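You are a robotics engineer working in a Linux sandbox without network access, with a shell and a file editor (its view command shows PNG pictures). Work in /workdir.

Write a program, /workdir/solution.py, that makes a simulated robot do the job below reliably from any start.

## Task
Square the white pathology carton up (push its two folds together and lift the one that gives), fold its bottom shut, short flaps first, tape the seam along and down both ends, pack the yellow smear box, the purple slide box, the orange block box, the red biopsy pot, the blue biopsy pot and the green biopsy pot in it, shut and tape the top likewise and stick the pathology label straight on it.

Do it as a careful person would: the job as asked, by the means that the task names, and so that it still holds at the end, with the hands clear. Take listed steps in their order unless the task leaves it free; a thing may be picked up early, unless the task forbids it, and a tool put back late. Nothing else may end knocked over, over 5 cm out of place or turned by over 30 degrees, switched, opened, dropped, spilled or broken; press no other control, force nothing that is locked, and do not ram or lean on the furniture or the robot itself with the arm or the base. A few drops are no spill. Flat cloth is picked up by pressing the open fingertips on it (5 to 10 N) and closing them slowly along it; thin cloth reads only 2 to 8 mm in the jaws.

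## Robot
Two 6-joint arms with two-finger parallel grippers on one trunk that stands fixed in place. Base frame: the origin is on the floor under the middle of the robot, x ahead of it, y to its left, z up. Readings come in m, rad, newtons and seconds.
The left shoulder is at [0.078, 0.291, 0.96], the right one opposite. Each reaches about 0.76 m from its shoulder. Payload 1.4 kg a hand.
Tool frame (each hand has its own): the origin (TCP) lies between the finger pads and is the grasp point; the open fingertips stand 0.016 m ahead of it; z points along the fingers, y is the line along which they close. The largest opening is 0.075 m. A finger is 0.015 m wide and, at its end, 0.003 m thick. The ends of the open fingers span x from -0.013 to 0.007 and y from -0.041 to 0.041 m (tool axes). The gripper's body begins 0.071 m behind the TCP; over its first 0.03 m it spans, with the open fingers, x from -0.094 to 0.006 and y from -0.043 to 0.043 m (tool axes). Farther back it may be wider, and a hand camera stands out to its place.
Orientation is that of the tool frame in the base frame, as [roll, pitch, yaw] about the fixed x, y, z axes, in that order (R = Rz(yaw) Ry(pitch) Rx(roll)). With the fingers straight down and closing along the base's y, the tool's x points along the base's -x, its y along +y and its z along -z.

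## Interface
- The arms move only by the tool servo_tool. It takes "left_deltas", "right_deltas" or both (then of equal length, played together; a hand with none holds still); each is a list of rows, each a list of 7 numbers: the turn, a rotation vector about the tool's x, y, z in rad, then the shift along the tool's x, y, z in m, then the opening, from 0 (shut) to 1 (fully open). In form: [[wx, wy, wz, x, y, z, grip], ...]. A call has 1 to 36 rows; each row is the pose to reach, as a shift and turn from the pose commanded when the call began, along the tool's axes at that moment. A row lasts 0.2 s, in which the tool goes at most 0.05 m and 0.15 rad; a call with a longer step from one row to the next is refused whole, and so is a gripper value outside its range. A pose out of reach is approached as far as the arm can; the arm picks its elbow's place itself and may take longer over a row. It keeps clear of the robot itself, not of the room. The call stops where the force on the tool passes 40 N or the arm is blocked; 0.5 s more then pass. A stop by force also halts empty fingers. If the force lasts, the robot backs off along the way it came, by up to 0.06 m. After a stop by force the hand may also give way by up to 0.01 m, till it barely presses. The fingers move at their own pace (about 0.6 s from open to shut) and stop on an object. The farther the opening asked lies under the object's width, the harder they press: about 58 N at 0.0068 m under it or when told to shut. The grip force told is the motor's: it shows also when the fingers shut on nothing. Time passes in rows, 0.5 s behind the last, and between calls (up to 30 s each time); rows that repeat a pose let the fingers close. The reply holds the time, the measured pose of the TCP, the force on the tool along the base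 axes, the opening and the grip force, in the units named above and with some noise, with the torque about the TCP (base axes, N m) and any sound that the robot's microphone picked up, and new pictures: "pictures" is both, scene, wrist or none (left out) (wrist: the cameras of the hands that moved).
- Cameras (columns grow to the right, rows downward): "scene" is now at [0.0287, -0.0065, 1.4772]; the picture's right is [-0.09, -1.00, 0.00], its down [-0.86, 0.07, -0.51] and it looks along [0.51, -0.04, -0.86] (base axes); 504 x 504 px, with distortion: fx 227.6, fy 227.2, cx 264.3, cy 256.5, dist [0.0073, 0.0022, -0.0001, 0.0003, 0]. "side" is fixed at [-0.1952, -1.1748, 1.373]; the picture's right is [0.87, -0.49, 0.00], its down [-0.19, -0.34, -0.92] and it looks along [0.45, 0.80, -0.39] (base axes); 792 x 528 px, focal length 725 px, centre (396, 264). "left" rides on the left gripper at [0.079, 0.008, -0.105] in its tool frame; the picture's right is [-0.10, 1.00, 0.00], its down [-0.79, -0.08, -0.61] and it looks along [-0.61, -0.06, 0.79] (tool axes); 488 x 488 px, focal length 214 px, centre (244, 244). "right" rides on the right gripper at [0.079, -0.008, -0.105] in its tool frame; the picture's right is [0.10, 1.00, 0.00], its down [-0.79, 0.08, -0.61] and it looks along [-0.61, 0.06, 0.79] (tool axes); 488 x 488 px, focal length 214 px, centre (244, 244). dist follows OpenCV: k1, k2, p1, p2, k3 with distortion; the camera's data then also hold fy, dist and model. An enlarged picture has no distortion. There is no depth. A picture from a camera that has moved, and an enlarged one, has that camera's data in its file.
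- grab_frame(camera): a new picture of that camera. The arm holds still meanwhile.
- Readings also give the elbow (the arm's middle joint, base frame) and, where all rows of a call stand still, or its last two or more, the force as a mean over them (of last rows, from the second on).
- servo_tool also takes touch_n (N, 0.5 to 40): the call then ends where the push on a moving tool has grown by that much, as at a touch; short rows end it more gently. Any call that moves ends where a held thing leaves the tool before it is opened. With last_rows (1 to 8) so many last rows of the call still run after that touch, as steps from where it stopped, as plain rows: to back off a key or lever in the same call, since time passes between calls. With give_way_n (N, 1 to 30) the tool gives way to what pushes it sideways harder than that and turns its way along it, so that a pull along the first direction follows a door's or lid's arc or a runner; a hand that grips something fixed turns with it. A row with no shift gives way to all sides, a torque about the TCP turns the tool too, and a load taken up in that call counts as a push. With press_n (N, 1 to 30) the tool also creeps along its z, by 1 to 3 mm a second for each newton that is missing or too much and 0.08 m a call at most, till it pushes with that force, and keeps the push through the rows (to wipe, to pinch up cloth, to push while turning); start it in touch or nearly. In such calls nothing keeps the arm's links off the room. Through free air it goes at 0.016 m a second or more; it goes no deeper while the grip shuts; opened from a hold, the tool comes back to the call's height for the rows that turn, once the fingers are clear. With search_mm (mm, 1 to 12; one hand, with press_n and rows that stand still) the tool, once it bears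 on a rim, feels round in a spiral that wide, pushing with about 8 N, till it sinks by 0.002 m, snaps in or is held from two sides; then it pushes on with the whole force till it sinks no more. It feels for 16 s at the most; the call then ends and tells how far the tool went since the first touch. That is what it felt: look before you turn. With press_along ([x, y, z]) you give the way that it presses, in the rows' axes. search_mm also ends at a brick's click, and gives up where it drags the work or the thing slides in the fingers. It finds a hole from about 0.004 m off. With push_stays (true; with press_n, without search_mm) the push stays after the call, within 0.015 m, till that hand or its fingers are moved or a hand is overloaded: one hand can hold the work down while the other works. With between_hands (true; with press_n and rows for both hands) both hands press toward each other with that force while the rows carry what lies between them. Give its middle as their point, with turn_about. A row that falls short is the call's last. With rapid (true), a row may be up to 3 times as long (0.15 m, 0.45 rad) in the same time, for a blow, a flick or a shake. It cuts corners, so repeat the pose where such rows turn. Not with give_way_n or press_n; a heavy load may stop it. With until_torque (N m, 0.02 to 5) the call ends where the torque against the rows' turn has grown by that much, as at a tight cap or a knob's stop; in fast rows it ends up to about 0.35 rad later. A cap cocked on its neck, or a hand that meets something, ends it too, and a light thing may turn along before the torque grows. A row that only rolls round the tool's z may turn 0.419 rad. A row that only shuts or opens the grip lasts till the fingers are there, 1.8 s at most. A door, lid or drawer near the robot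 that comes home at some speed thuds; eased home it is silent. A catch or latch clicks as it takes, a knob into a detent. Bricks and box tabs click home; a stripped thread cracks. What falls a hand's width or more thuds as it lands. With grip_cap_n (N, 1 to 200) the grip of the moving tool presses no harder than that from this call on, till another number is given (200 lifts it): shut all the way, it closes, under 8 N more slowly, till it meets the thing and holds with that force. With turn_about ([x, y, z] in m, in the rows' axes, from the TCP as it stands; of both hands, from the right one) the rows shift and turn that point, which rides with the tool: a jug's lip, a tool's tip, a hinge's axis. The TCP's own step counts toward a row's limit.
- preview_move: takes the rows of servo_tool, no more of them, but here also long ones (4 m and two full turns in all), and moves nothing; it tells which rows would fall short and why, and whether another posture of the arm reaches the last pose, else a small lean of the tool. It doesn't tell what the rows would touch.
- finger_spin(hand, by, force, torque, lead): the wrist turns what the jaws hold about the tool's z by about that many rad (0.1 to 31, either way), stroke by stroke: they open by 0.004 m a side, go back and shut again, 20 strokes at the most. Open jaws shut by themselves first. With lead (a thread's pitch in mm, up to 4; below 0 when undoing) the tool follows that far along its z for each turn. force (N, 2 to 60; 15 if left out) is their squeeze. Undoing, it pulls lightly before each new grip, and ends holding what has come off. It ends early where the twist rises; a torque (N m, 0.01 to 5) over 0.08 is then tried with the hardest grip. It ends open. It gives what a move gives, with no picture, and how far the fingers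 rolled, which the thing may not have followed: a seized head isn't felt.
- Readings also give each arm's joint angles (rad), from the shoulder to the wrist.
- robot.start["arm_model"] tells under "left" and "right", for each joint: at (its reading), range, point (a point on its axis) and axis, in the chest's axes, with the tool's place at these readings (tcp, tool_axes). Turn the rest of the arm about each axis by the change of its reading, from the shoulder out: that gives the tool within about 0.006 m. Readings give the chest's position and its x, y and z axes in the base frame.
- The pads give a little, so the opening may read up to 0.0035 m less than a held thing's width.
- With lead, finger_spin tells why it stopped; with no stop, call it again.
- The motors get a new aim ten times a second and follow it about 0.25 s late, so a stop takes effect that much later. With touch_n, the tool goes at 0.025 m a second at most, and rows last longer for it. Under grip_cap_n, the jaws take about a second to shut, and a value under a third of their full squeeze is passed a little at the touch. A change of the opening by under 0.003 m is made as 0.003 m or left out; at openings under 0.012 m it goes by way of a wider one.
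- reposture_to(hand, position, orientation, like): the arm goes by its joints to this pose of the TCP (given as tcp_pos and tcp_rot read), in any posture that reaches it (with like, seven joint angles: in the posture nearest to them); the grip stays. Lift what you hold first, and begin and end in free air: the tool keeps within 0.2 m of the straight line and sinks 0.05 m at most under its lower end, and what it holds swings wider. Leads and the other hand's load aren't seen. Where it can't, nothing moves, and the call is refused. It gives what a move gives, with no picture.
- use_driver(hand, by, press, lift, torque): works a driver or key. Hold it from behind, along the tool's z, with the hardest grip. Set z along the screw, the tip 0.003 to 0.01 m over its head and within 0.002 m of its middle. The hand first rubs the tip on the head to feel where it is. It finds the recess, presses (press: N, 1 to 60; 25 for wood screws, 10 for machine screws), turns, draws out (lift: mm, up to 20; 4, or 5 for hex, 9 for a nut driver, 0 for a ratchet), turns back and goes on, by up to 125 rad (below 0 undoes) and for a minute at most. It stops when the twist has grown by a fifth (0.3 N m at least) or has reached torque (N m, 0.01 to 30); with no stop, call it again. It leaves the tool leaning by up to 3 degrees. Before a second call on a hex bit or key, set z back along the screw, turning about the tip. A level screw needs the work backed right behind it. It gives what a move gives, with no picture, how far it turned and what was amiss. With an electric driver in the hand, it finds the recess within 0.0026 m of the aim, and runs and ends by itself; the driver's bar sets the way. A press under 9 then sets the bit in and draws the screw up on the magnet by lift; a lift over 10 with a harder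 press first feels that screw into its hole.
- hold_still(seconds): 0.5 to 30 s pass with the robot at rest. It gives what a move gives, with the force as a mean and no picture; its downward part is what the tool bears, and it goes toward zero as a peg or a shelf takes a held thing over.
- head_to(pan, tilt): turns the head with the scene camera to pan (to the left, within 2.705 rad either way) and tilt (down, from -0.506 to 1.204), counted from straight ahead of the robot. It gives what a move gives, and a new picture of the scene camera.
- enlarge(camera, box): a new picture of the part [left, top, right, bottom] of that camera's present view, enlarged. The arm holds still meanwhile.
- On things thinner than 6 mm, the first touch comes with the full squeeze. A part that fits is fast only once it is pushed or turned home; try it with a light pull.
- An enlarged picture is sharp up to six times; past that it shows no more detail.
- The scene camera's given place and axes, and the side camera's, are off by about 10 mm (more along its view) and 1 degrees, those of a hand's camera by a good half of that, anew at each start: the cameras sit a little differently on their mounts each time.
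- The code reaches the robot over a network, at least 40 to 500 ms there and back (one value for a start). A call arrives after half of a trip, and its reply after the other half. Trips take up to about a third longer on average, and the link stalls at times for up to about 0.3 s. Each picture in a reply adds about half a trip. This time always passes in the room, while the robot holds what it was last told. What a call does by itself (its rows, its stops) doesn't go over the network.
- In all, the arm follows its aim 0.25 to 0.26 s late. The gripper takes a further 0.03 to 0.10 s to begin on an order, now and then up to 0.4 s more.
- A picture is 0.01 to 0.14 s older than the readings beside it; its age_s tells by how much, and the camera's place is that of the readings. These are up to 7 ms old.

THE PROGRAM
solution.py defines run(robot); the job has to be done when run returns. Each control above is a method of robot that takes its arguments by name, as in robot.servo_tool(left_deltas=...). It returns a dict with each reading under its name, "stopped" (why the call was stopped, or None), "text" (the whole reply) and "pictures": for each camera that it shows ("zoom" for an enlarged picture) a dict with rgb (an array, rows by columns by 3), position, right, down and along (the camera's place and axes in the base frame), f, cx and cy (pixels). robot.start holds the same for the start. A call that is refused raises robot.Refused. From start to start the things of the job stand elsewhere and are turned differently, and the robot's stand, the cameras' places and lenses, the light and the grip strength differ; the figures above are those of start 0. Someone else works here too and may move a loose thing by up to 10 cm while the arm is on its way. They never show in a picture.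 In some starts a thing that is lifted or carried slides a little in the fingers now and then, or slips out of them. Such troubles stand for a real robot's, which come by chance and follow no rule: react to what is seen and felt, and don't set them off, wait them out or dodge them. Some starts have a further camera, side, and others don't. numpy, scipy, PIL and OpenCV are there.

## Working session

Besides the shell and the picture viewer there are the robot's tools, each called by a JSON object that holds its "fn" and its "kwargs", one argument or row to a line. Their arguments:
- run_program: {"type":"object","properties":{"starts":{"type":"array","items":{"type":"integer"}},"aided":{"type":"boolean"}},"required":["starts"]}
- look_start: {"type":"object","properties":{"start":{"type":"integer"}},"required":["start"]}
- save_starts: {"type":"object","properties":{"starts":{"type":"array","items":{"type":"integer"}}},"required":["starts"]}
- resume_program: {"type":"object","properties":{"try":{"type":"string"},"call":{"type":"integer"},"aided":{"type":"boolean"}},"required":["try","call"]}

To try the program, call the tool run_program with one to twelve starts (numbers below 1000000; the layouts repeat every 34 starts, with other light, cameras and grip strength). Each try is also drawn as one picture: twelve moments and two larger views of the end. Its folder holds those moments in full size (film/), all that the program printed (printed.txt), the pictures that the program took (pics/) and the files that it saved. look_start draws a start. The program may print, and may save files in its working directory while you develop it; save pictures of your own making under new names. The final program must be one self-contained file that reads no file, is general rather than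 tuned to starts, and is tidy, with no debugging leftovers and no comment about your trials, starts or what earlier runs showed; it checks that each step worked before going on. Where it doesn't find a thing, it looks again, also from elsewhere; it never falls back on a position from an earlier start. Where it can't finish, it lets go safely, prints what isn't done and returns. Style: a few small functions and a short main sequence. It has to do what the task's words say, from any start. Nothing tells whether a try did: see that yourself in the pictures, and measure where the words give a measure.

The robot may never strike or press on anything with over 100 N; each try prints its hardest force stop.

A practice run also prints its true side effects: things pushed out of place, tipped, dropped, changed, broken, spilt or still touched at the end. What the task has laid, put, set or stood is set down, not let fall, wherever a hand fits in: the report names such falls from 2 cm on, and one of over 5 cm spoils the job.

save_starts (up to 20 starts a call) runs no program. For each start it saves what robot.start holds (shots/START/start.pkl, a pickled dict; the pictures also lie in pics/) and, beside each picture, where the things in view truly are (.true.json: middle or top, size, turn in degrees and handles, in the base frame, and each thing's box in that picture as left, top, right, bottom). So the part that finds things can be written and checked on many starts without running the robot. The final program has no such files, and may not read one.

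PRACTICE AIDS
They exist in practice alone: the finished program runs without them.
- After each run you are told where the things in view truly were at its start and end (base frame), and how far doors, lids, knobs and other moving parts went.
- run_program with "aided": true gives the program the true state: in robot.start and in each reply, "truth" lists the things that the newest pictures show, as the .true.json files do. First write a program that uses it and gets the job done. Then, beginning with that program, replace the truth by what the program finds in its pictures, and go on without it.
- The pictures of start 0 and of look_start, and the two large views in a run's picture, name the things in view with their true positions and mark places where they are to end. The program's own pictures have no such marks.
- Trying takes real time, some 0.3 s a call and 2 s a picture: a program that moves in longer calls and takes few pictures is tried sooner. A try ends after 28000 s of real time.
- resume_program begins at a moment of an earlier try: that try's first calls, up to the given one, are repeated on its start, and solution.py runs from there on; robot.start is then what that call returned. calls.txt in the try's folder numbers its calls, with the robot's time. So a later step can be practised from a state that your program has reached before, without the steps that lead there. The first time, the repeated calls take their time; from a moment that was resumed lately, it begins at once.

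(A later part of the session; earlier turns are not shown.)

{"fn": "run_program", "kwargs": {
  "starts": [0,5,12,19,23,26,28,33],
  "aided": true
}}

```text
start 0: the program ran to its end; ended at 632 s after 435 calls; force stops 0; side effects: none; picture: runs/106_start0/film.png
truly, at the start (base frame, m): yellow smear box middle [0.5, 0.395, 0.755], turned -170.0 degrees; white pathology carton inside top [0.472, 0.003, 0.818], turned -83.0 degrees; purple slide box middle [0.525, 0.227, 0.759], turned -169.0 degrees; orange block box middle [0.513, 0.311, 0.761], turned -175.0 degrees; red biopsy pot middle [0.431, 0.213, 0.765], turned -172.0 degrees; blue biopsy pot middle [0.419, 0.297, 0.765], turned -172.0 degrees; green biopsy pot middle [0.406, 0.381, 0.765], turned -172.0 degrees; pathology label middle [0.476, -0.505, 0.815], turned -110.0 degrees; white pathology carton front bottom flap middle [0.428, -0.002, 0.742], turned to 0.0 degrees (shut 90.0, open 0.0); white pathology carton left bottom flap middle [0.428, 0.033, 0.748], turned to 0.0 degrees (shut 90.0, open 0.0); white pathology carton back bottom flap middle [0.445, -0.151, 0.751], turned to 0.0 degrees (shut 90.0, open 0.0); white pathology carton right bottom flap middle [0.453, -0.185, 0.744], turned to -0.0 degrees (shut 90.0, open 0.0); white pathology carton left wall middle [0.512, 0.043, 0.748], turned to 2.0 degrees (shut 90.0, open 0.0); specimen tray middle [0.473, 0.305, 0.746], turned -172.0 degrees; white pathology carton back wall middle [0.533, -0.141, 0.751], turned to 178.0 degrees (shut 90.0, open 0.0); white pathology carton right wall middle [0.537, -0.176, 0.744], turned to 2.0 degrees (shut 90.0, open 0.0)
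truly, at the end (base frame, m): yellow smear box middle [0.501, 0.395, 0.755], turned -169.0 degrees; white pathology carton inside top [0.421, 0.036, 0.818], turned -92.0 degrees; purple slide box middle [0.526, 0.227, 0.759], turned -168.0 degrees; orange block box middle [0.513, 0.311, 0.761], turned -175.0 degrees; red biopsy pot middle [0.441, 0.209, 0.765], turned -153.0 degrees; blue biopsy pot middle [0.419, 0.297, 0.765], turned -171.0 degrees; green biopsy pot middle [0.407, 0.381, 0.765], turned -171.0 degrees; pathology label middle [0.476, -0.505, 0.815], turned -110.0 degrees; white pathology carton left wall middle [0.467, 0.07, 0.748], turned to 2.0 degrees (shut 90.0, open 0.0); white pathology carton left bottom flap middle [0.382, 0.073, 0.748], turned to 0.0 degrees (shut 90.0, open 0.0); white pathology carton right wall middle [0.46, -0.15, 0.744], turned to 2.0 degrees (shut 90.0, open 0.0); white pathology carton left top flap middle [0.552, 0.068, 0.748], turned to 0.0 degrees (shut 90.0, open 0.0); white pathology carton front bottom flap middle [0.377, 0.038, 0.742], turned to 0.0 degrees (shut 90.0, open 0.0); white pathology carton back wall middle [0.461, -0.115, 0.751], turned to 178.0 degrees (shut 90.0, open 0.0); white pathology carton front top flap middle [0.555, 0.032, 0.742], turned to 0.0 degrees (shut 90.0, open 0.0); white pathology carton right bottom flap middle [0.375, -0.148, 0.744], turned to 0.0 degrees (shut 90.0, open 0.0)
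truly, parts that move: white pathology carton front bottom flap turns from 90 (shut) to 0 (open) degrees: 0 at the start, 0 to 0 on the way, 0 at the end; white pathology carton left bottom flap turns from 90 (shut) to 0 (open) degrees: 0 at the start, 0 to 0 on the way, 0 at the end; white pathology carton back bottom flap turns from 90 (shut) to 0 (open) degrees: 0 at the start, 0 to 0 on the way, 0 at the end; white pathology carton right bottom flap turns from 90 (shut) to 0 (open) degrees: -0 at the start, -0 to -0 on the way, 0 at the end; white pathology carton left wall turns from 90 (shut) to 0 (open) degrees: 2 at the start, 2 to 2 on the way, 2 at the end; white pathology carton back wall turns from 90 (shut) to 0 (open) degrees: 178 at the start, 178 to 178 on the way, 178 at the end; white pathology carton right wall turns from 90 (shut) to 0 (open) degrees: 2 at the start, 2 to 2 on the way, 2 at the end; white pathology carton left top flap turns from 90 (shut) to 0 (open) degrees: 0 at the start, 0 to 0 on the way, 0 at the end
FAIL square square_u:1188 the carton does not open call 435

start 5: the program ran to its end; ended at 678 s after 409 calls; force stops 3, the hardest at 63 N; side effects: lab carton back bottom is still touched; lab carton front bottom is still touched; lab gun is still touched; lab gun does not stay where it was left; picture: runs/106_start5/film.png
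truly, at the start (base frame, m): white pathology carton middle [0.45, 0.143, 0.742], turned -74.0 degrees; yellow smear box middle [0.521, 0.558, 0.755], turned 149.0 degrees; white pathology carton inside top [0.407, 0.131, 0.818], turned -74.0 degrees; purple slide box middle [0.428, 0.415, 0.759], turned 150.0 degrees; orange block box middle [0.475, 0.486, 0.761], turned 143.0 degrees; red biopsy pot middle [0.349, 0.467, 0.765], turned 147.0 degrees; blue biopsy pot middle [0.395, 0.538, 0.765], turned 147.0 degrees; green biopsy pot middle [0.441, 0.609, 0.765], turned 147.0 degrees; pathology label middle [0.454, -0.371, 0.815], turned -86.0 degrees; white pathology carton back bottom flap middle [0.405, -0.025, 0.751], turned to 0.0 degrees (shut 90.0, open 0.0); white pathology carton right bottom flap middle [0.418, -0.058, 0.744], turned to -0.0 degrees (shut 90.0, open 0.0); white pathology carton front bottom flap middle [0.364, 0.119, 0.742], turned to 0.0 degrees (shut 90.0, open 0.0); white pathology carton left bottom flap middle [0.358, 0.154, 0.748], turned to 0.0 degrees (shut 90.0, open 0.0); white pathology carton back wall middle [0.49, -0.001, 0.751], turned to 178.0 degrees (shut 90.0, open 0.0); white pathology carton left wall middle [0.44, 0.177, 0.748], turned to 2.0 degrees (shut 90.0, open 0.0); specimen tray middle [0.441, 0.508, 0.746], turned 147.0 degrees
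truly, at the end (base frame, m): white pathology carton middle [0.456, -0.096, 0.866], turned -38.0 degrees; yellow smear box middle [0.521, 0.558, 0.755], turned 149.0 degrees; white pathology carton inside top [0.503, -0.036, 0.911], turned -38.0 degrees; purple slide box middle [0.428, 0.415, 0.759], turned 150.0 degrees; orange block box middle [0.475, 0.486, 0.761], turned 143.0 degrees; red biopsy pot middle [0.349, 0.467, 0.765], turned 147.0 degrees; blue biopsy pot middle [0.395, 0.538, 0.765], turned 147.0 degrees; green biopsy pot middle [0.441, 0.609, 0.765], turned 147.0 degrees; pathology label middle [0.454, -0.371, 0.815], turned -86.0 degrees; white pathology carton left bottom flap middle [0.447, 0.008, 0.913], turned to 90.0 degrees (shut 90.0, open 0.0); red tape gun middle [0.664, -0.277, 1.025], turned 141.0 degrees; white pathology carton left wall middle [0.417, 0.032, 0.866], turned to 88.3 degrees (shut 90.0, open 0.0); white pathology carton front bottom flap middle [0.479, -0.066, 0.917], turned to 90.3 degrees (shut 90.0, open 0.0); white pathology carton back bottom flap middle [0.531, -0.008, 0.917], turned to 89.5 degrees (shut 90.0, open 0.0); white pathology carton back wall middle [0.554, 0.022, 0.866], turned to 91.7 degrees (shut 90.0, open 0.0); white pathology carton right bottom flap middle [0.563, -0.082, 0.913], turned to 90.0 degrees (shut 90.0, open 0.0)
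truly, parts that move: white pathology carton back bottom flap turns from 90 (shut) to 0 (open) degrees: 0 at the start, -23.9 to 89.5 on the way, 89.5 at the end; white pathology carton right bottom flap turns from 90 (shut) to 0 (open) degrees: -0 at the start, -0.7 to 146.8 on the way, 90 at the end; white pathology carton front bottom flap turns from 90 (shut) to 0 (open) degrees: 0 at the start, -8.3 to 90.3 on the way, 90.3 at the end; white pathology carton left bottom flap turns from 90 (shut) to 0 (open) degrees: 0 at the start, 0 to 149.9 on the way, 90 at the end; white pathology carton back wall turns from 90 (shut) to 0 (open) degrees: 178 at the start, 45 to 178 on the way, 91.7 at the end; white pathology carton left wall turns from 90 (shut) to 0 (open) degrees: 2 at the start, 2 to 135 on the way, 88.3 at the end; white pathology carton left top flap turns from 90 (shut) to 0 (open) degrees: 0 at the start, 0 to 0 on the way, 0 at the end; white pathology carton front top flap turns from 90 (shut) to 0 (open) degrees: 0 at the start, 0 to 1.4 on the way, 1.4 at the end
   NOTE 314 gunturn ['stopped in row 2 (right hand): the force on the tool passed its limit at 40 N (the readings are from after the stop); the commanded pose is now the measured one']
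   NOTE 315 gunturn ['stopped in row 6 (right hand): the force on the tool passed its limit at 52 N (the readings are from after the stop); the commanded pose is now the measured one']
   NOTE 316 gunturn ['stopped in row 4 (right hand): the force on the tool passed its limit at 63 N (the readings are from after the stop); the commanded pose is now the measured one']
FAIL tape tape:1554 sight_gu:114 sight_gu:967 the tape gun is not in the hand call 409

start 12: the program ran to its end; ended at 793 s after 450 calls; force stops 0; side effects: lab carton back bottom is still touched; lab carton front bottom is still touched; lab gun is still touched; picture: runs/106_start12/film.png
truly, at the start (base frame, m): white pathology carton middle [0.445, 0.148, 0.742], turned -88.0 degrees; yellow smear box middle [0.31, 0.479, 0.755], turned -85.0 degrees; white pathology carton inside top [0.401, 0.147, 0.818], turned -88.0 degrees; purple slide box middle [0.479, 0.49, 0.759], turned -84.0 degrees; orange block box middle [0.395, 0.485, 0.761], turned -91.0 degrees; red biopsy pot middle [0.485, 0.395, 0.765], turned -87.0 degrees; blue biopsy pot middle [0.4, 0.39, 0.765], turned -87.0 degrees; green biopsy pot middle [0.316, 0.385, 0.765], turned -87.0 degrees; pathology label middle [0.4, -0.431, 0.815], turned -73.0 degrees; white pathology carton back bottom flap middle [0.361, -0.004, 0.751], turned to 0.0 degrees (shut 90.0, open 0.0); white pathology carton front bottom flap middle [0.357, 0.146, 0.742], turned to 0.0 degrees (shut 90.0, open 0.0); white pathology carton back wall middle [0.45, -0.002, 0.751], turned to 178.0 degrees (shut 90.0, open 0.0); white pathology carton left bottom flap middle [0.36, 0.181, 0.748], turned to 0.0 degrees (shut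 90.0, open 0.0); white pathology carton left wall middle [0.445, 0.183, 0.748], turned to 2.0 degrees (shut 90.0, open 0.0); specimen tray middle [0.397, 0.445, 0.746], turned -87.0 degrees; white pathology carton back top flap middle [0.538, 0.001, 0.751], turned to 0.0 degrees (shut 90.0, open 0.0)
truly, at the end (base frame, m): white pathology carton middle [0.465, -0.089, 0.866], turned -39.0 degrees; yellow smear box middle [0.31, 0.479, 0.755], turned -85.0 degrees; white pathology carton inside top [0.513, -0.029, 0.911], turned -39.0 degrees; purple slide box middle [0.479, 0.49, 0.759], turned -84.0 degrees; orange block box middle [0.395, 0.485, 0.761], turned -91.0 degrees; red biopsy pot middle [0.485, 0.395, 0.765], turned -87.0 degrees; blue biopsy pot middle [0.4, 0.39, 0.765], turned -87.0 degrees; green biopsy pot middle [0.316, 0.385, 0.765], turned -87.0 degrees; pathology label middle [0.4, -0.431, 0.815], turned -73.0 degrees; white pathology carton left bottom flap middle [0.457, 0.014, 0.913], turned to 90.0 degrees (shut 90.0, open 0.0); red tape gun middle [0.682, -0.173, 0.989], turned 147.0 degrees; white pathology carton left wall middle [0.428, 0.039, 0.866], turned to 87.4 degrees (shut 90.0, open 0.0); white pathology carton front bottom flap middle [0.489, -0.059, 0.917], turned to 90.3 degrees (shut 90.0, open 0.0); white pathology carton back bottom flap middle [0.542, -0.003, 0.917], turned to 90.3 degrees (shut 90.0, open 0.0); white pathology carton back wall middle [0.566, 0.026, 0.866], turned to 92.6 degrees (shut 90.0, open 0.0); white pathology carton right bottom flap middle [0.574, -0.076, 0.913], turned to 90.0 degrees (shut 90.0, open 0.0)
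truly, parts that move: white pathology carton back bottom flap turns from 90 (shut) to 0 (open) degrees: 0 at the start, -14.2 to 90.3 on the way, 90.3 at the end; white pathology carton front bottom flap turns from 90 (shut) to 0 (open) degrees: 0 at the start, -2.7 to 90.3 on the way, 90.3 at the end; white pathology carton back wall turns from 90 (shut) to 0 (open) degrees: 178 at the start, 45 to 178 on the way, 92.6 at the end; white pathology carton left bottom flap turns from 90 (shut) to 0 (open) degrees: 0 at the start, 0 to 148.2 on the way, 90 at the end; white pathology carton left wall turns from 90 (shut) to 0 (open) degrees: 2 at the start, 2 to 102 on the way, 87.4 at the end; white pathology carton back top flap turns from 90 (shut) to 0 (open) degrees: 0 at the start, -1.1 to 1 on the way, -1.1 at the end; white pathology carton left top flap turns from 90 (shut) to 0 (open) degrees: 0 at the start, -0.2 to 0 on the way, 0 at the end; white pathology carton front top flap turns from 90 (shut) to 0 (open) degrees: 0 at the start, 0 to 1.3 on the way, 1.2 at the end
FAIL tape tape:1565 roll_alo:1535 the roller lost the carton call 450

start 19: the program ran to its end; ended at 569 s after 429 calls; force stops 1, the hardest at 40 N; side effects: none; picture: runs/106_start19/film.png
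truly, at the start (base frame, m): white pathology carton middle [0.349, 0.121, 0.742], turned -107.0 degrees; yellow smear box middle [0.321, 0.368, 0.755], turned -2.0 degrees; white pathology carton inside top [0.306, 0.135, 0.818], turned -107.0 degrees; purple slide box middle [0.334, 0.538, 0.759], turned -1.0 degrees; orange block box middle [0.328, 0.453, 0.761], turned -8.0 degrees; red biopsy pot middle [0.429, 0.53, 0.765], turned -4.0 degrees; blue biopsy pot middle [0.422, 0.446, 0.765], turned -4.0 degrees; green biopsy pot middle [0.416, 0.361, 0.765], turned -4.0 degrees; pathology label middle [0.309, -0.401, 0.815], turned -117.0 degrees; white pathology carton back bottom flap middle [0.219, 0.005, 0.751], turned to 0.0 degrees (shut 90.0, open 0.0); white pathology carton back wall middle [0.304, -0.022, 0.751], turned to 178.0 degrees (shut 90.0, open 0.0); white pathology carton front bottom flap middle [0.264, 0.148, 0.742], turned to 0.0 degrees (shut 90.0, open 0.0); white pathology carton back top flap middle [0.389, -0.048, 0.751], turned to 0.0 degrees (shut 90.0, open 0.0); white pathology carton left bottom flap middle [0.278, 0.18, 0.748], turned to 0.0 degrees (shut 90.0, open 0.0); white pathology carton left wall middle [0.359, 0.155, 0.748], turned to 2.0 degrees (shut 90.0, open 0.0); white pathology carton front top flap middle [0.433, 0.095, 0.742], turned to 0.0 degrees (shut 90.0, open 0.0)
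truly, at the end (base frame, m): white pathology carton middle [0.426, 0.149, 0.742], turned -72.0 degrees; yellow smear box middle [0.321, 0.368, 0.755], turned -2.0 degrees; white pathology carton inside top [0.384, 0.135, 0.818], turned -72.0 degrees; purple slide box middle [0.334, 0.538, 0.759], turned -1.0 degrees; orange block box middle [0.328, 0.453, 0.761], turned -8.0 degrees; red biopsy pot middle [0.429, 0.53, 0.765], turned -4.0 degrees; blue biopsy pot middle [0.422, 0.446, 0.765], turned -4.0 degrees; green biopsy pot middle [0.416, 0.361, 0.765], turned -4.0 degrees; pathology label middle [0.309, -0.401, 0.815], turned -117.0 degrees; white pathology carton back wall middle [0.472, 0.006, 0.751], turned to 178.0 degrees (shut 90.0, open 0.0); white pathology carton right bottom flap middle [0.402, -0.053, 0.744], turned to 0.2 degrees (shut 90.0, open 0.0); white pathology carton back top flap middle [0.557, 0.034, 0.751], turned to 0.1 degrees (shut 90.0, open 0.0); white pathology carton back bottom flap middle [0.388, -0.021, 0.751], turned to -0.2 degrees (shut 90.0, open 0.0); red tape gun middle [0.385, -0.223, 0.769], turned 2.0 degrees; specimen tray middle [0.368, 0.45, 0.746], turned -4.0 degrees; white pathology carton front top flap middle [0.511, 0.176, 0.742], turned to 0.3 degrees (shut 90.0, open 0.0)
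truly, parts that move: white pathology carton back bottom flap turns from 90 (shut) to 0 (open) degrees: 0 at the start, -0.2 to 0.1 on the way, -0.2 at the end; white pathology carton back wall turns from 90 (shut) to 0 (open) degrees: 178 at the start, 167.4 to 178 on the way, 178 at the end; white pathology carton front bottom flap turns from 90 (shut) to 0 (open) degrees: 0 at the start, 0 to 0.1 on the way, 0.1 at the end; white pathology carton back top flap turns from 90 (shut) to 0 (open) degrees: 0 at the start, 0 to 0.5 on the way, 0.1 at the end; white pathology carton left bottom flap turns from 90 (shut) to 0 (open) degrees: 0 at the start, 0 to 0.1 on the way, 0.1 at the end; white pathology carton left wall turns from 90 (shut) to 0 (open) degrees: 2 at the start, 2 to 12.6 on the way, 2.1 at the end; white pathology carton front top flap turns from 90 (shut) to 0 (open) degrees: 0 at the start, 0 to 0.3 on the way, 0.3 at the end; white pathology carton left top flap turns from 90 (shut) to 0 (open) degrees: 0 at the start, 0 to 0.1 on the way, 0.1 at the end
   NOTE 100 square ["right hand out of reach, approached as far as the arm can: row 8 (row 8: the arm would meet the robot's body; short by 0.003 m and 0.017 rad)"]
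   NOTE 194 square ['stopped in row 4 (left hand): the force on the tool passed its limit at 40 N (the readings are from after the stop); the commanded pose is now the measured one']
   NOTE 371 square ['stopped in row 4 (right hand): the arm was blocked (hand on something outside); the commanded pose is now the measured one']
   NOTE 412 square ['stopped in row 4 (right hand): the arm was blocked (hand on something outside); the commanded pose is now the measured one']
   SOUND 429 square thud
FAIL square square_u:1181 slide_fl:1097 approach:1073 the right hand cannot reach [0.363 0.442 0.79 ] call 429

start 23: the program ran to its end; ended at 757 s after 430 calls; force stops 0; side effects: none; picture: runs/106_start23/film.png
truly, at the start (base frame, m): white pathology carton middle [0.52, -0.032, 0.742], turned -91.0 degrees; yellow smear box middle [0.471, 0.225, 0.755], turned -12.0 degrees; white pathology carton inside top [0.476, -0.031, 0.818], turned -91.0 degrees; purple slide box middle [0.511, 0.39, 0.759], turned -11.0 degrees; orange block box middle [0.491, 0.308, 0.761], turned -18.0 degrees; red biopsy pot middle [0.604, 0.368, 0.765], turned -14.0 degrees; blue biopsy pot middle [0.584, 0.285, 0.765], turned -14.0 degrees; green biopsy pot middle [0.564, 0.203, 0.765], turned -14.0 degrees; pathology label middle [0.492, -0.554, 0.815], turned -81.0 degrees; white pathology carton front bottom flap middle [0.432, -0.03, 0.742], turned to 0.0 degrees (shut 90.0, open 0.0); white pathology carton left bottom flap middle [0.436, 0.005, 0.748], turned to 0.0 degrees (shut 90.0, open 0.0); white pathology carton back bottom flap middle [0.429, -0.18, 0.751], turned to 0.0 degrees (shut 90.0, open 0.0); white pathology carton left wall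 middle [0.521, 0.003, 0.748], turned to 2.0 degrees (shut 90.0, open 0.0); white pathology carton back wall middle [0.517, -0.182, 0.751], turned to 178.0 degrees (shut 90.0, open 0.0); specimen tray middle [0.53, 0.298, 0.746], turned -14.0 degrees; white pathology carton left top flap middle [0.606, 0.001, 0.748], turned to 0.0 degrees (shut 90.0, open 0.0)
truly, at the end (base frame, m): white pathology carton middle [0.47, 0.02, 0.866], turned -93.0 degrees; yellow smear box middle [0.472, 0.225, 0.755], turned -11.0 degrees; white pathology carton inside top [0.546, 0.017, 0.911], turned -93.0 degrees; purple slide box middle [0.511, 0.391, 0.759], turned -10.0 degrees; orange block box middle [0.491, 0.308, 0.761], turned -17.0 degrees; red biopsy pot middle [0.603, 0.368, 0.765], turned -13.0 degrees; blue biopsy pot middle [0.584, 0.286, 0.765], turned -13.0 degrees; green biopsy pot middle [0.564, 0.203, 0.765], turned -13.0 degrees; pathology label middle [0.492, -0.554, 0.815], turned -81.0 degrees; label feeder middle [0.518, -0.55, 0.777], turned -81.0 degrees; red tape gun middle [0.488, -0.331, 0.769], turned 61.0 degrees
truly, parts that move: white pathology carton front bottom flap turns from 90 (shut) to 0 (open) degrees: 0 at the start, -1.3 to 0.5 on the way, -1.3 at the end; white pathology carton left bottom flap turns from 90 (shut) to 0 (open) degrees: 0 at the start, -0.2 to 147.8 on the way, 81.6 at the end; white pathology carton back bottom flap turns from 90 (shut) to 0 (open) degrees: 0 at the start, -14.1 to 0.3 on the way, -3 at the end; white pathology carton left wall turns from 90 (shut) to 0 (open) degrees: 2 at the start, 2 to 135 on the way, 89 at the end; white pathology carton back wall turns from 90 (shut) to 0 (open) degrees: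 178 at the start, 45 to 178 on the way, 91 at the end; white pathology carton left top flap turns from 90 (shut) to 0 (open) degrees: 0 at the start, 0 to 6.5 on the way, 1.4 at the end; white pathology carton front top flap turns from 90 (shut) to 0 (open) degrees: 0 at the start, 0 to 0.8 on the way, 0.8 at the end; white pathology carton back top flap turns from 90 (shut) to 0 (open) degrees: 0 at the start, -0.1 to 1.1 on the way, 1.1 at the end
FAIL shift shift_bo:1302 pinch:1281 approach:1073 the left hand cannot reach [0.625 0.098 1.01 ] call 430

start 26: the program ran to its end; ended at 569 s after 399 calls; force stops 0; side effects: none; picture: runs/106_start26/film.png
truly, at the start (base frame, m): white pathology carton middle [0.395, 0.144, 0.742], turned -123.0 degrees; yellow smear box middle [0.297, 0.521, 0.755], turned -102.0 degrees; white pathology carton inside top [0.358, 0.168, 0.818], turned -123.0 degrees; purple slide box middle [0.462, 0.481, 0.759], turned -101.0 degrees; orange block box middle [0.379, 0.501, 0.761], turned -108.0 degrees; red biopsy pot middle [0.439, 0.389, 0.765], turned -104.0 degrees; blue biopsy pot middle [0.357, 0.409, 0.765], turned -104.0 degrees; green biopsy pot middle [0.274, 0.429, 0.765], turned -104.0 degrees; pathology label middle [0.395, -0.444, 0.815], turned -64.0 degrees; white pathology carton back bottom flap middle [0.239, 0.067, 0.751], turned to 0.0 degrees (shut 90.0, open 0.0); white pathology carton back wall middle [0.313, 0.018, 0.751], turned to 178.0 degrees (shut 90.0, open 0.0); white pathology carton right bottom flap middle [0.223, 0.035, 0.744], turned to -0.0 degrees (shut 90.0, open 0.0); white pathology carton right wall middle [0.294, -0.011, 0.744], turned to 2.0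 degrees (shut 90.0, open 0.0); specimen tray middle [0.37, 0.462, 0.746], turned -104.0 degrees; white pathology carton back top flap middle [0.387, -0.03, 0.751], turned to 0.0 degrees (shut 90.0, open 0.0); white pathology carton right top flap middle [0.365, -0.058, 0.744], turned to -0.0 degrees (shut 90.0, open 0.0)
truly, at the end (base frame, m): yellow smear box middle [0.297, 0.521, 0.755], turned -102.0 degrees; white pathology carton inside top [0.364, 0.139, 0.818], turned -111.0 degrees; purple slide box middle [0.462, 0.481, 0.759], turned -101.0 degrees; orange block box middle [0.379, 0.501, 0.761], turned -108.0 degrees; red biopsy pot middle [0.439, 0.389, 0.765], turned -104.0 degrees; blue biopsy pot middle [0.357, 0.409, 0.765], turned -104.0 degrees; green biopsy pot middle [0.274, 0.429, 0.765], turned -104.0 degrees; pathology label middle [0.395, -0.444, 0.815], turned -64.0 degrees; white pathology carton right wall middle [0.34, -0.05, 0.744], turned to 2.0 degrees (shut 90.0, open 0.0); white pathology carton back wall middle [0.352, -0.017, 0.751], turned to 178.0 degrees (shut 90.0, open 0.0); white pathology carton left wall middle [0.418, 0.156, 0.748], turned to 2.0 degrees (shut 90.0, open 0.0); white pathology carton left bottom flap middle [0.339, 0.187, 0.748], turned to -0.3 degrees (shut 90.0, open 0.0); white pathology carton right bottom flap middle [0.26, -0.019, 0.744], turned to 0.0 degrees (shut 90.0, open 0.0); white pathology carton right top flap middle [0.419, -0.08, 0.744], turned to -0.1 degrees (shut 90.0, open 0.0); white pathology carton back bottom flap middle [0.269, 0.015, 0.751], turned to 0.3 degrees (shut 90.0, open 0.0); white pathology carton back top flap middle [0.435, -0.048, 0.751], turned to 0.5 degrees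 (shut 90.0, open 0.0)
truly, parts that move: white pathology carton back bottom flap turns from 90 (shut) to 0 (open) degrees: 0 at the start, 0 to 0.5 on the way, 0.3 at the end; white pathology carton back wall turns from 90 (shut) to 0 (open) degrees: 178 at the start, 169.2 to 178 on the way, 178 at the end; white pathology carton right bottom flap turns from 90 (shut) to 0 (open) degrees: -0 at the start, -0.1 to 0.3 on the way, 0 at the end; white pathology carton right wall turns from 90 (shut) to 0 (open) degrees: 2 at the start, 2 to 10.8 on the way, 2 at the end; white pathology carton back top flap turns from 90 (shut) to 0 (open) degrees: 0 at the start, 0 to 0.5 on the way, 0.5 at the end; white pathology carton right top flap turns from 90 (shut) to 0 (open) degrees: -0 at the start, -0.1 to 0.3 on the way, -0.1 at the end; white pathology carton front bottom flap turns from 90 (shut) to 0 (open) degrees: 0 at the start, 0 to 0.4 on the way, 0.2 at the end; white pathology carton left bottom flap turns from 90 (shut) to 0 (open) degrees: 0 at the start, -0.4 to 0.3 on the way, -0.3 at the end
   NOTE 138 square ['stopped in row 4 (right hand): the arm was blocked; the commanded pose is now the measured one']
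   NOTE 139 square ['stopped in row 14 (right hand): the arm was blocked; the commanded pose is now the measured one']
   NOTE 191 square ['stopped in row 4 (right hand): the arm was blocked; the commanded pose is now the measured one']
   NOTE 192 square ['stopped in row 16 (right hand): the arm was blocked; the commanded pose is now the measured one']
   NOTE 245 square ['stopped in row 4 (right hand): the arm was blocked; the commanded pose is now the measured one']
   NOTE 246 square ['stopped in row 16 (right hand): the arm was blocked; the commanded pose is now the measured one']
   NOTE 302 square ['stopped in row 4 (right hand): the arm was blocked; the commanded pose is now the measured one']
   NOTE 303 square ['stopped in row 16 (right hand): the arm was blocked; the commanded pose is now the measured one']
   NOTE 357 square ['stopped in row 4 (right hand): the arm was blocked; the commanded pose is now the measured one']
   NOTE 358 square ['stopped in row 16 (right hand): the arm was blocked; the commanded pose is now the measured one']
   NOTE 395 square ['stopped in row 4 (right hand): the arm was blocked; the commanded pose is now the measured one']
FAIL square square_u:1188 the carton does not open call 399

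start 28: the program ran to its end; ended at 269 s after 214 calls; force stops 1, the hardest at 40 N; side effects: none; picture: runs/106_start28/film.png
truly, at the start (base frame, m): white pathology carton middle [0.457, 0.053, 0.742], turned -84.0 degrees; yellow smear box middle [0.582, 0.41, 0.755], turned 136.0 degrees; white pathology carton inside top [0.413, 0.049, 0.818], turned -84.0 degrees; purple slide box middle [0.459, 0.292, 0.759], turned 137.0 degrees; orange block box middle [0.521, 0.351, 0.761], turned 130.0 degrees; red biopsy pot middle [0.394, 0.361, 0.765], turned 134.0 degrees; blue biopsy pot middle [0.455, 0.42, 0.765], turned 134.0 degrees; green biopsy pot middle [0.516, 0.478, 0.765], turned 134.0 degrees; pathology label middle [0.466, -0.449, 0.815], turned -107.0 degrees; white pathology carton back bottom flap middle [0.384, -0.105, 0.751], turned to 0.0 degrees (shut 90.0, open 0.0); white pathology carton front bottom flap middle [0.369, 0.044, 0.742], turned to 0.0 degrees (shut 90.0, open 0.0); white pathology carton left bottom flap middle [0.369, 0.079, 0.748], turned to 0.0 degrees (shut 90.0, open 0.0); white pathology carton right bottom flap middle [0.392, -0.14, 0.744], turned to -0.0 degrees (shut 90.0, open 0.0); white pathology carton back wall middle [0.472, -0.096, 0.751], turned to 178.0 degrees (shut 90.0, open 0.0); white pathology carton left wall middle [0.454, 0.088, 0.748], turned to 2.0 degrees (shut 90.0, open 0.0); white pathology carton right wall middle [0.476, -0.131, 0.744], turned to 2.0 degrees (shut 90.0, open 0.0)
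truly, at the end (base frame, m): white pathology carton middle [0.431, 0.065, 0.742], turned -94.0 degrees; yellow smear box middle [0.582, 0.41, 0.755], turned 136.0 degrees; white pathology carton inside top [0.386, 0.068, 0.818], turned -94.0 degrees; purple slide box middle [0.459, 0.292, 0.759], turned 137.0 degrees; orange block box middle [0.521, 0.351, 0.761], turned 130.0 degrees; red biopsy pot middle [0.394, 0.361, 0.765], turned 134.0 degrees; blue biopsy pot middle [0.455, 0.42, 0.765], turned 134.0 degrees; green biopsy pot middle [0.516, 0.478, 0.765], turned 134.0 degrees; pathology label middle [0.466, -0.449, 0.815], turned -107.0 degrees; label feeder middle [0.49, -0.456, 0.777], turned -107.0 degrees; specimen tray middle [0.493, 0.38, 0.746], turned 134.0 degrees; red tape gun middle [0.498, -0.279, 0.769], turned 6.0 degrees
truly, parts that move: white pathology carton back bottom flap turns from 90 (shut) to 0 (open) degrees: 0 at the start, 0 to 0 on the way, 0 at the end; white pathology carton front bottom flap turns from 90 (shut) to 0 (open) degrees: 0 at the start, 0 to 0 on the way, 0 at the end; white pathology carton left bottom flap turns from 90 (shut) to 0 (open) degrees: 0 at the start, 0 to 0 on the way, 0 at the end; white pathology carton right bottom flap turns from 90 (shut) to 0 (open) degrees: -0 at the start, -0.1 to -0 on the way, -0.1 at the end; white pathology carton back wall turns from 90 (shut) to 0 (open) degrees: 178 at the start, 153.7 to 178 on the way, 172.8 at the end; white pathology carton left wall turns from 90 (shut) to 0 (open) degrees: 2 at the start, 2 to 26.3 on the way, 7.2 at the end; white pathology carton right wall turns from 90 (shut) to 0 (open) degrees: 2 at the start, 2 to 26.3 on the way, 7.2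 at the end; white pathology carton left top flap turns from 90 (shut) to 0 (open) degrees: 0 at the start, 0 to 0 on the way, 0 at the end
   NOTE 159 square ['stopped in row 16 (left hand): the force on the tool passed its limit at 40 N (the readings are from after the stop); the commanded pose is now the measured one']
FAIL square square_u:1181 slide_fl:1093 find_fla:902 locate:890 the flat carton is not seen call 214

start 33: the program crashed; ended at 421 s after 284 calls; force stops 0; side effects: none; picture: runs/106_start33/film.png
truly, at the start (base frame, m): white pathology carton middle [0.54, 0.073, 0.742], turned -123.0 degrees; yellow smear box middle [0.452, 0.49, 0.755], turned -91.0 degrees; white pathology carton inside top [0.503, 0.097, 0.818], turned -123.0 degrees; purple slide box middle [0.622, 0.482, 0.759], turned -90.0 degrees; orange block box middle [0.537, 0.486, 0.761], turned -97.0 degrees; red biopsy pot middle [0.617, 0.387, 0.765], turned -93.0 degrees; blue biopsy pot middle [0.533, 0.391, 0.765], turned -93.0 degrees; green biopsy pot middle [0.448, 0.395, 0.765], turned -93.0 degrees; pathology label middle [0.469, -0.428, 0.815], turned -120.0 degrees; white pathology carton back bottom flap middle [0.383, -0.004, 0.751], turned to 0.0 degrees (shut 90.0, open 0.0); white pathology carton right bottom flap middle [0.367, -0.035, 0.744], turned to -0.0 degrees (shut 90.0, open 0.0); white pathology carton back wall middle [0.458, -0.053, 0.751], turned to 178.0 degrees (shut 90.0, open 0.0); white pathology carton front bottom flap middle [0.466, 0.121, 0.742], turned to 0.0 degrees (shut 90.0, open 0.0); white pathology carton left bottom flap middle [0.488, 0.149, 0.748], turned to 0.0 degrees (shut 90.0, open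 0.0); white pathology carton back top flap middle [0.532, -0.101, 0.751], turned to 0.0 degrees (shut 90.0, open 0.0); white pathology carton left wall middle [0.559, 0.102, 0.748], turned to 2.0 degrees (shut 90.0, open 0.0)
truly, at the end (base frame, m): white pathology carton middle [0.412, 0.014, 0.866], turned -70.0 degrees; yellow smear box middle [0.452, 0.49, 0.755], turned -91.0 degrees; white pathology carton inside top [0.484, 0.041, 0.911], turned -70.0 degrees; purple slide box middle [0.622, 0.482, 0.759], turned -90.0 degrees; orange block box middle [0.537, 0.486, 0.761], turned -97.0 degrees; red biopsy pot middle [0.617, 0.387, 0.765], turned -93.0 degrees; blue biopsy pot middle [0.533, 0.391, 0.765], turned -93.0 degrees; green biopsy pot middle [0.448, 0.395, 0.765], turned -93.0 degrees; pathology label middle [0.469, -0.428, 0.815], turned -120.0 degrees; red tape gun middle [0.507, -0.262, 0.769], turned -3.0 degrees; label feeder middle [0.492, -0.441, 0.777], turned -120.0 degrees; white pathology carton right wall middle [0.523, -0.067, 0.866], turned to 88.0 degrees (shut 90.0, open 0.0); white pathology carton right top flap middle [0.523, -0.067, 0.782], turned to 0.0 degrees (shut 90.0, open 0.0); white pathology carton right bottom flap middle [0.512, -0.033, 0.926], turned to 71.2 degrees (shut 90.0, open 0.0); white pathology carton front top flap middle [0.413, 0.015, 0.778], turned to 1.0 degrees (shut 90.0, open 0.0); white pathology carton front bottom flap middle [0.412, 0.014, 0.955], turned to 0.1 degrees (shut 90.0, open 0.0)
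truly, parts that move: white pathology carton back bottom flap turns from 90 (shut) to 0 (open) degrees: 0 at the start, -17.9 to 0 on the way, -5.4 at the end; white pathology carton right bottom flap turns from 90 (shut) to 0 (open) degrees: -0 at the start, -0.6 to 134.2 on the way, 71.2 at the end; white pathology carton back wall turns from 90 (shut) to 0 (open) degrees: 178 at the start, 45 to 178 on the way, 92 at the end; white pathology carton front bottom flap turns from 90 (shut) to 0 (open) degrees: 0 at the start, 0 to 0.1 on the way, 0.1 at the end; white pathology carton left bottom flap turns from 90 (shut) to 0 (open) degrees: 0 at the start, 0 to 147.1 on the way, 79.6 at the end; white pathology carton back top flap turns from 90 (shut) to 0 (open) degrees: 0 at the start, 0 to 0.8 on the way, 0.8 at the end; white pathology carton left wall turns from 90 (shut) to 0 (open) degrees: 2 at the start, 2 to 135 on the way, 88 at the end; white pathology carton left top flap turns from 90 (shut) to 0 (open) degrees: 0 at the start, 0 to 0 on the way, -0 at the end
  ret = um.true_divide(
/workdir/main.py:506: RuntimeWarning: invalid value encountered in cast
  counts = np.ceil(lengths.clip(0, 900) / 9).astype(int)
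Traceback (most recent call last):
  File "solution.py", line 3, in run
    def run(robot): staged(robot)
                    ~~~~~~^^^^^^^
  File "/workdir/h.py", line 163, in staged
    try: f(bot, scene)
         ~^^^^^^^^^^^^
  File "/workdir/main.py", line 1497, in turn_gun
    take_gun(bot, scene, lambda gun: carrying(bot, gun))
    ~~~~~~~~^^^^^^^^^^^^^^^^^^^^^^^^^^^^^^^^^^^^^^^^^^^^
  File "/workdir/main.py", line 1447, in take_gun
    gun = approach(bot, scene.find_gun, lambda gun: {'right': (*on_handle(gun, *hold(gun), 0.05), 0.9)},
  File "/workdir/main.py", line 1077, in approach
    before, thing = thing, close_up() or find()
                           ~~~~~~~~^^
  File "/workdir/main.py", line 1448, in <lambda>
    lambda: scene.close_up('right', gun_wire, scene.gun))
            ~~~~~~~~~~~~~~^^^^^^^^^^^^^^^^^^^^^^^^^^^^^^
  File "/workdir/main.py", line 866, in close_up
    fits = [fit(raised, view.search(raised, np.r_[pose.values, up], 0.016, 3), [0.008, 0.008, 3, 0.008], [view], (9, 6, 4, 3)) for up in (-0.008, 0, 0.008)]
            ~~~^^^^^^^^^^^^^^^^^^^^^^^^^^^^^^^^^^^^^^^^^^^^^^^^^^^^^^^^^^^^^^^^^^^^^^^^^^^^^^^^^^^^^^^^^^^^^^^^^^^^^^^^^^^^^^^
  File "/workdir/main.py", line 565, in fit
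    marks = [(view, *view.marks(segments, panels)) for view in views]
                     ~~~~~~~~~~^^^^^^^^^^^^^^^^^^
  File "/workdir/main.py", line 507, in marks
    index = np.repeat(np.arange(len(segments)), counts)
ValueError: repeats may not contain negative values.
```

```bash
cd /workdir && for s in 0 5 12 19 23 26 28 33; do echo "#### $s $(head -1 runs/106_start$s/log.txt)"; sed -n '/== survey/,/== square/p' runs/106_start$s/log.txt | grep -v -E 'NOTE|SOUND|^$|fit .* flat' | sed -E 's/[bflr][tb]f=-?[0-9]+ //g; s/ +/ /g; s/squeeze //; s/0\.0*([0-9])/.\1/g' | awk '/touch 0|touch \./{printf "\n"} /^ ?(8|12|16|20) |touchR/{next} {printf "%s;", $0}' | cut -c1-330; echo; done 2>&1 | head -70
```

```text
#### 0    fit 0 flat car 0.98/127 [525 -67 7] 
== survey 86;
 touch .363 -.0 .1;
 touch .362 .1 .0;
 touch .349 .1 -.1;
 touch .345 .1 -.1;
 touch .35 .1 -.0;
 touch .362 .1 -.0;FAIL square square_u:1188 the carton does not open call 435;

#### 5    fit 0 flat car 0.98/132 [470 70 16] 
== survey 86;
 touch .373 .3 .1; 24 .15 .14; 26 squeezed bw=174 lw=6 rw=6 l[1 -2 2] r[-11 4 -11]; half .29; 27 square bw=78 lw=102 rw=102 [.428, .15, .743] -91.0 1 l[5 5 1] r[1 -2 4]; 28 overfolded bw=45 lw=135 rw=135 [.428, .142, .742] -9.0 0 l[4 0 1] r[-1 -25 17]; 29 left lw=92 l[4 1 2] r[2 -1 -4]; fit 30 carton2 .57/372 [440 117 2 8 5 3 -7

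#### 12    fit 0 flat car 0.92/132 [447 75 2] 
== survey 86;
 touch .364 .2 .1; 24 .14 .13; 19 squeezed bw=174 lw=6 [.44, .103, .742] -10.0 0 l[5 -2 3] r[-11 7 -12]; half .5;
 touch .365 .3 .1; 24 .15 .19; 28 .17 .19; 26 squeezed bw=172 lw=8 [.435, .98, .742] -99.0 0 l[-2 -6 3] r[-4 8 -6]; half .9;
 touch .363 .3 .1; 24 .18 .27; 28 .21 .31; 31 squeezed bw=161 lw=19 rw=19 [.434, .114, .742] -99.0 0 l[-1 -3 3] r[7 13 6]; half .48; 32 square bw=78 lw=102 rw=102 [.43, .111, .743] -10.0 1 l[3 4 1] r[-4 -5 -14]; 33 overfolded bw=45 [.435, .123, .742] -10.0 0 l[-3 1 0] r[-7 -18 0]; 34 left lw=89 [.435, .13, .742] -99.0 0 l[-3 1 1

#### 19    fit 0 flat car 0.81/135 [326 51 -17] 
== survey 90;
 touch .356 .4 .4;
 touch .377 -.1 .1; 24 .16 .15; 28 .19 .14; 42 squeezed bw=169 lw=11 [.426, .143, .748] -78.0 3 l[33 10 16] r[-33 2 -11]; half .76; 43 square bw=178 lw=2 [.422, .128, .742] -73.0 0 l[19 2 9] r[-19 -19 -32]; 44 overfolded bw=178 lw=2 [.422, .128, .742] -73.0 0 r[-12 -22 -29]; 45 left [.422, .128, .742] -73.0 0 r[0 1 -3]; fit 46 c
 touch .377 -.0 .1; 24 .17 .27; 28 -.0 .26; 56 squeezed bw=174 lw=6 [.419, .141, .747] -73.0 3; half .4;
 touch .376 -.1 .1; 24 .14 .24; 28 -.1 .22; 61 squeezed bw=178 lw=2 [.423, .142, .749] -71.0 4; half .4;FAIL square square_u:1181 slide_fl:1097 approach:1073 the right hand cannot reach [.363 .442 .79 ] call 429;

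#### 23    fit 0 flat car 0.98/128 [519 -106 -1] 
== survey 89;
 touch .364 .0 .1; 24 .16 .21; 19 squeezed bw=169 lw=10 [.503, .4, .742] -92.0 0 l[7 -5 6] r[-14 9 -4]; half -.1;
 touch .364 .1 .1; 24 .16 .27; 28 .2 .31; 24 squeezed bw=166 lw=14 [.508, .8, .742] -92.0 0 l[2 -8 4] r[-3 10 6]; half -.0;
 touch .364 .2 .1; 24 .15 .18; 28 .18 .19; 42 squeezed bw=171 lw=9 [.498, .15, .743] -94.0 0 l[9 -6 5] r[-15 7 -6]; half .28; 43 square bw=79 lw=101 [.498, .13, .743] -92.0 1 l[13 4 0] r[3 -4 5]; 44 overfolded bw=45 lw=135 [.5, .2, .742] -91.0 0 l[0 -1 -6] r[-1 -26 21]; 45 left [.503, -.5, .742] -89.0 0 l[0 -1 -4] r[2 -3 -5];== 

#### 26    fit 0 flat car 0.87/135 [354 82 -33] 
== survey 92;
 touch .368 .1 .1; 24 .1 .24; 21 squeezed bw=173 lw=7 rw=7; half .5;
 touch .369 .2 .1; 24 .2 .2; 28 .2 .23; 28 squeezed bw=173 lw=7 rw=7; half .6;
 touch .369 .2 .1; 24 .2 .19; 28 .2 .23; 35 squeezed bw=173 lw=7 rw=7; half .4;
 touch .369 .2 .1; 24 .1 .2; 28 .4 .23; 42 squeezed bw=173 lw=7 rw=7; half .5;
 touch .369 .2 .1; 24 .1 .17; 28 .2 .24; 49 squeezed bw=173 lw=7 rw=7; half .6;
 touch .368 .3 .2; 24 .23 .134;FAIL square square_u:1188 the carton does not open call 399;

#### 28    fit 0 flat car 0.89/132 [463 -21 6] 
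== survey 92;
 touch .373 .2 .1; 24 .16 .18; 21 squeezed bw=172 lw=8 rw=8 l[2 -2 4] r[-14 7 -7]; half .6;FAIL square square_u:1181 slide_fl:1093 find_fla:902 locate:890 the flat carton is not seen call 214;

#### 33    fit 0 flat car 1.00/129 [499 10 -33] 
== survey 86;
 touch .341 .8 .1;
 touch .364 .4 .1; 24 .15 .17; 28 .18 .17; 25 squeezed bw=172 lw=8 [.469, .123, .742] -95.0 0 l[0 -3 3] r[-8 8 -8]; half .3; 26 square bw=79 lw=101 rw=101 [.464, .122, .743] -92.0 1 l[3 3 0] r[2 0 5]; 27 overfolded bw=45 lw=135 [.463, .107, .742] -91.0 0 l[0 2 -2] r[-9 -27 17]; 28 left [.465, .94, .742] -91.0 0 l[1 3 -1] r[2 -3 
```

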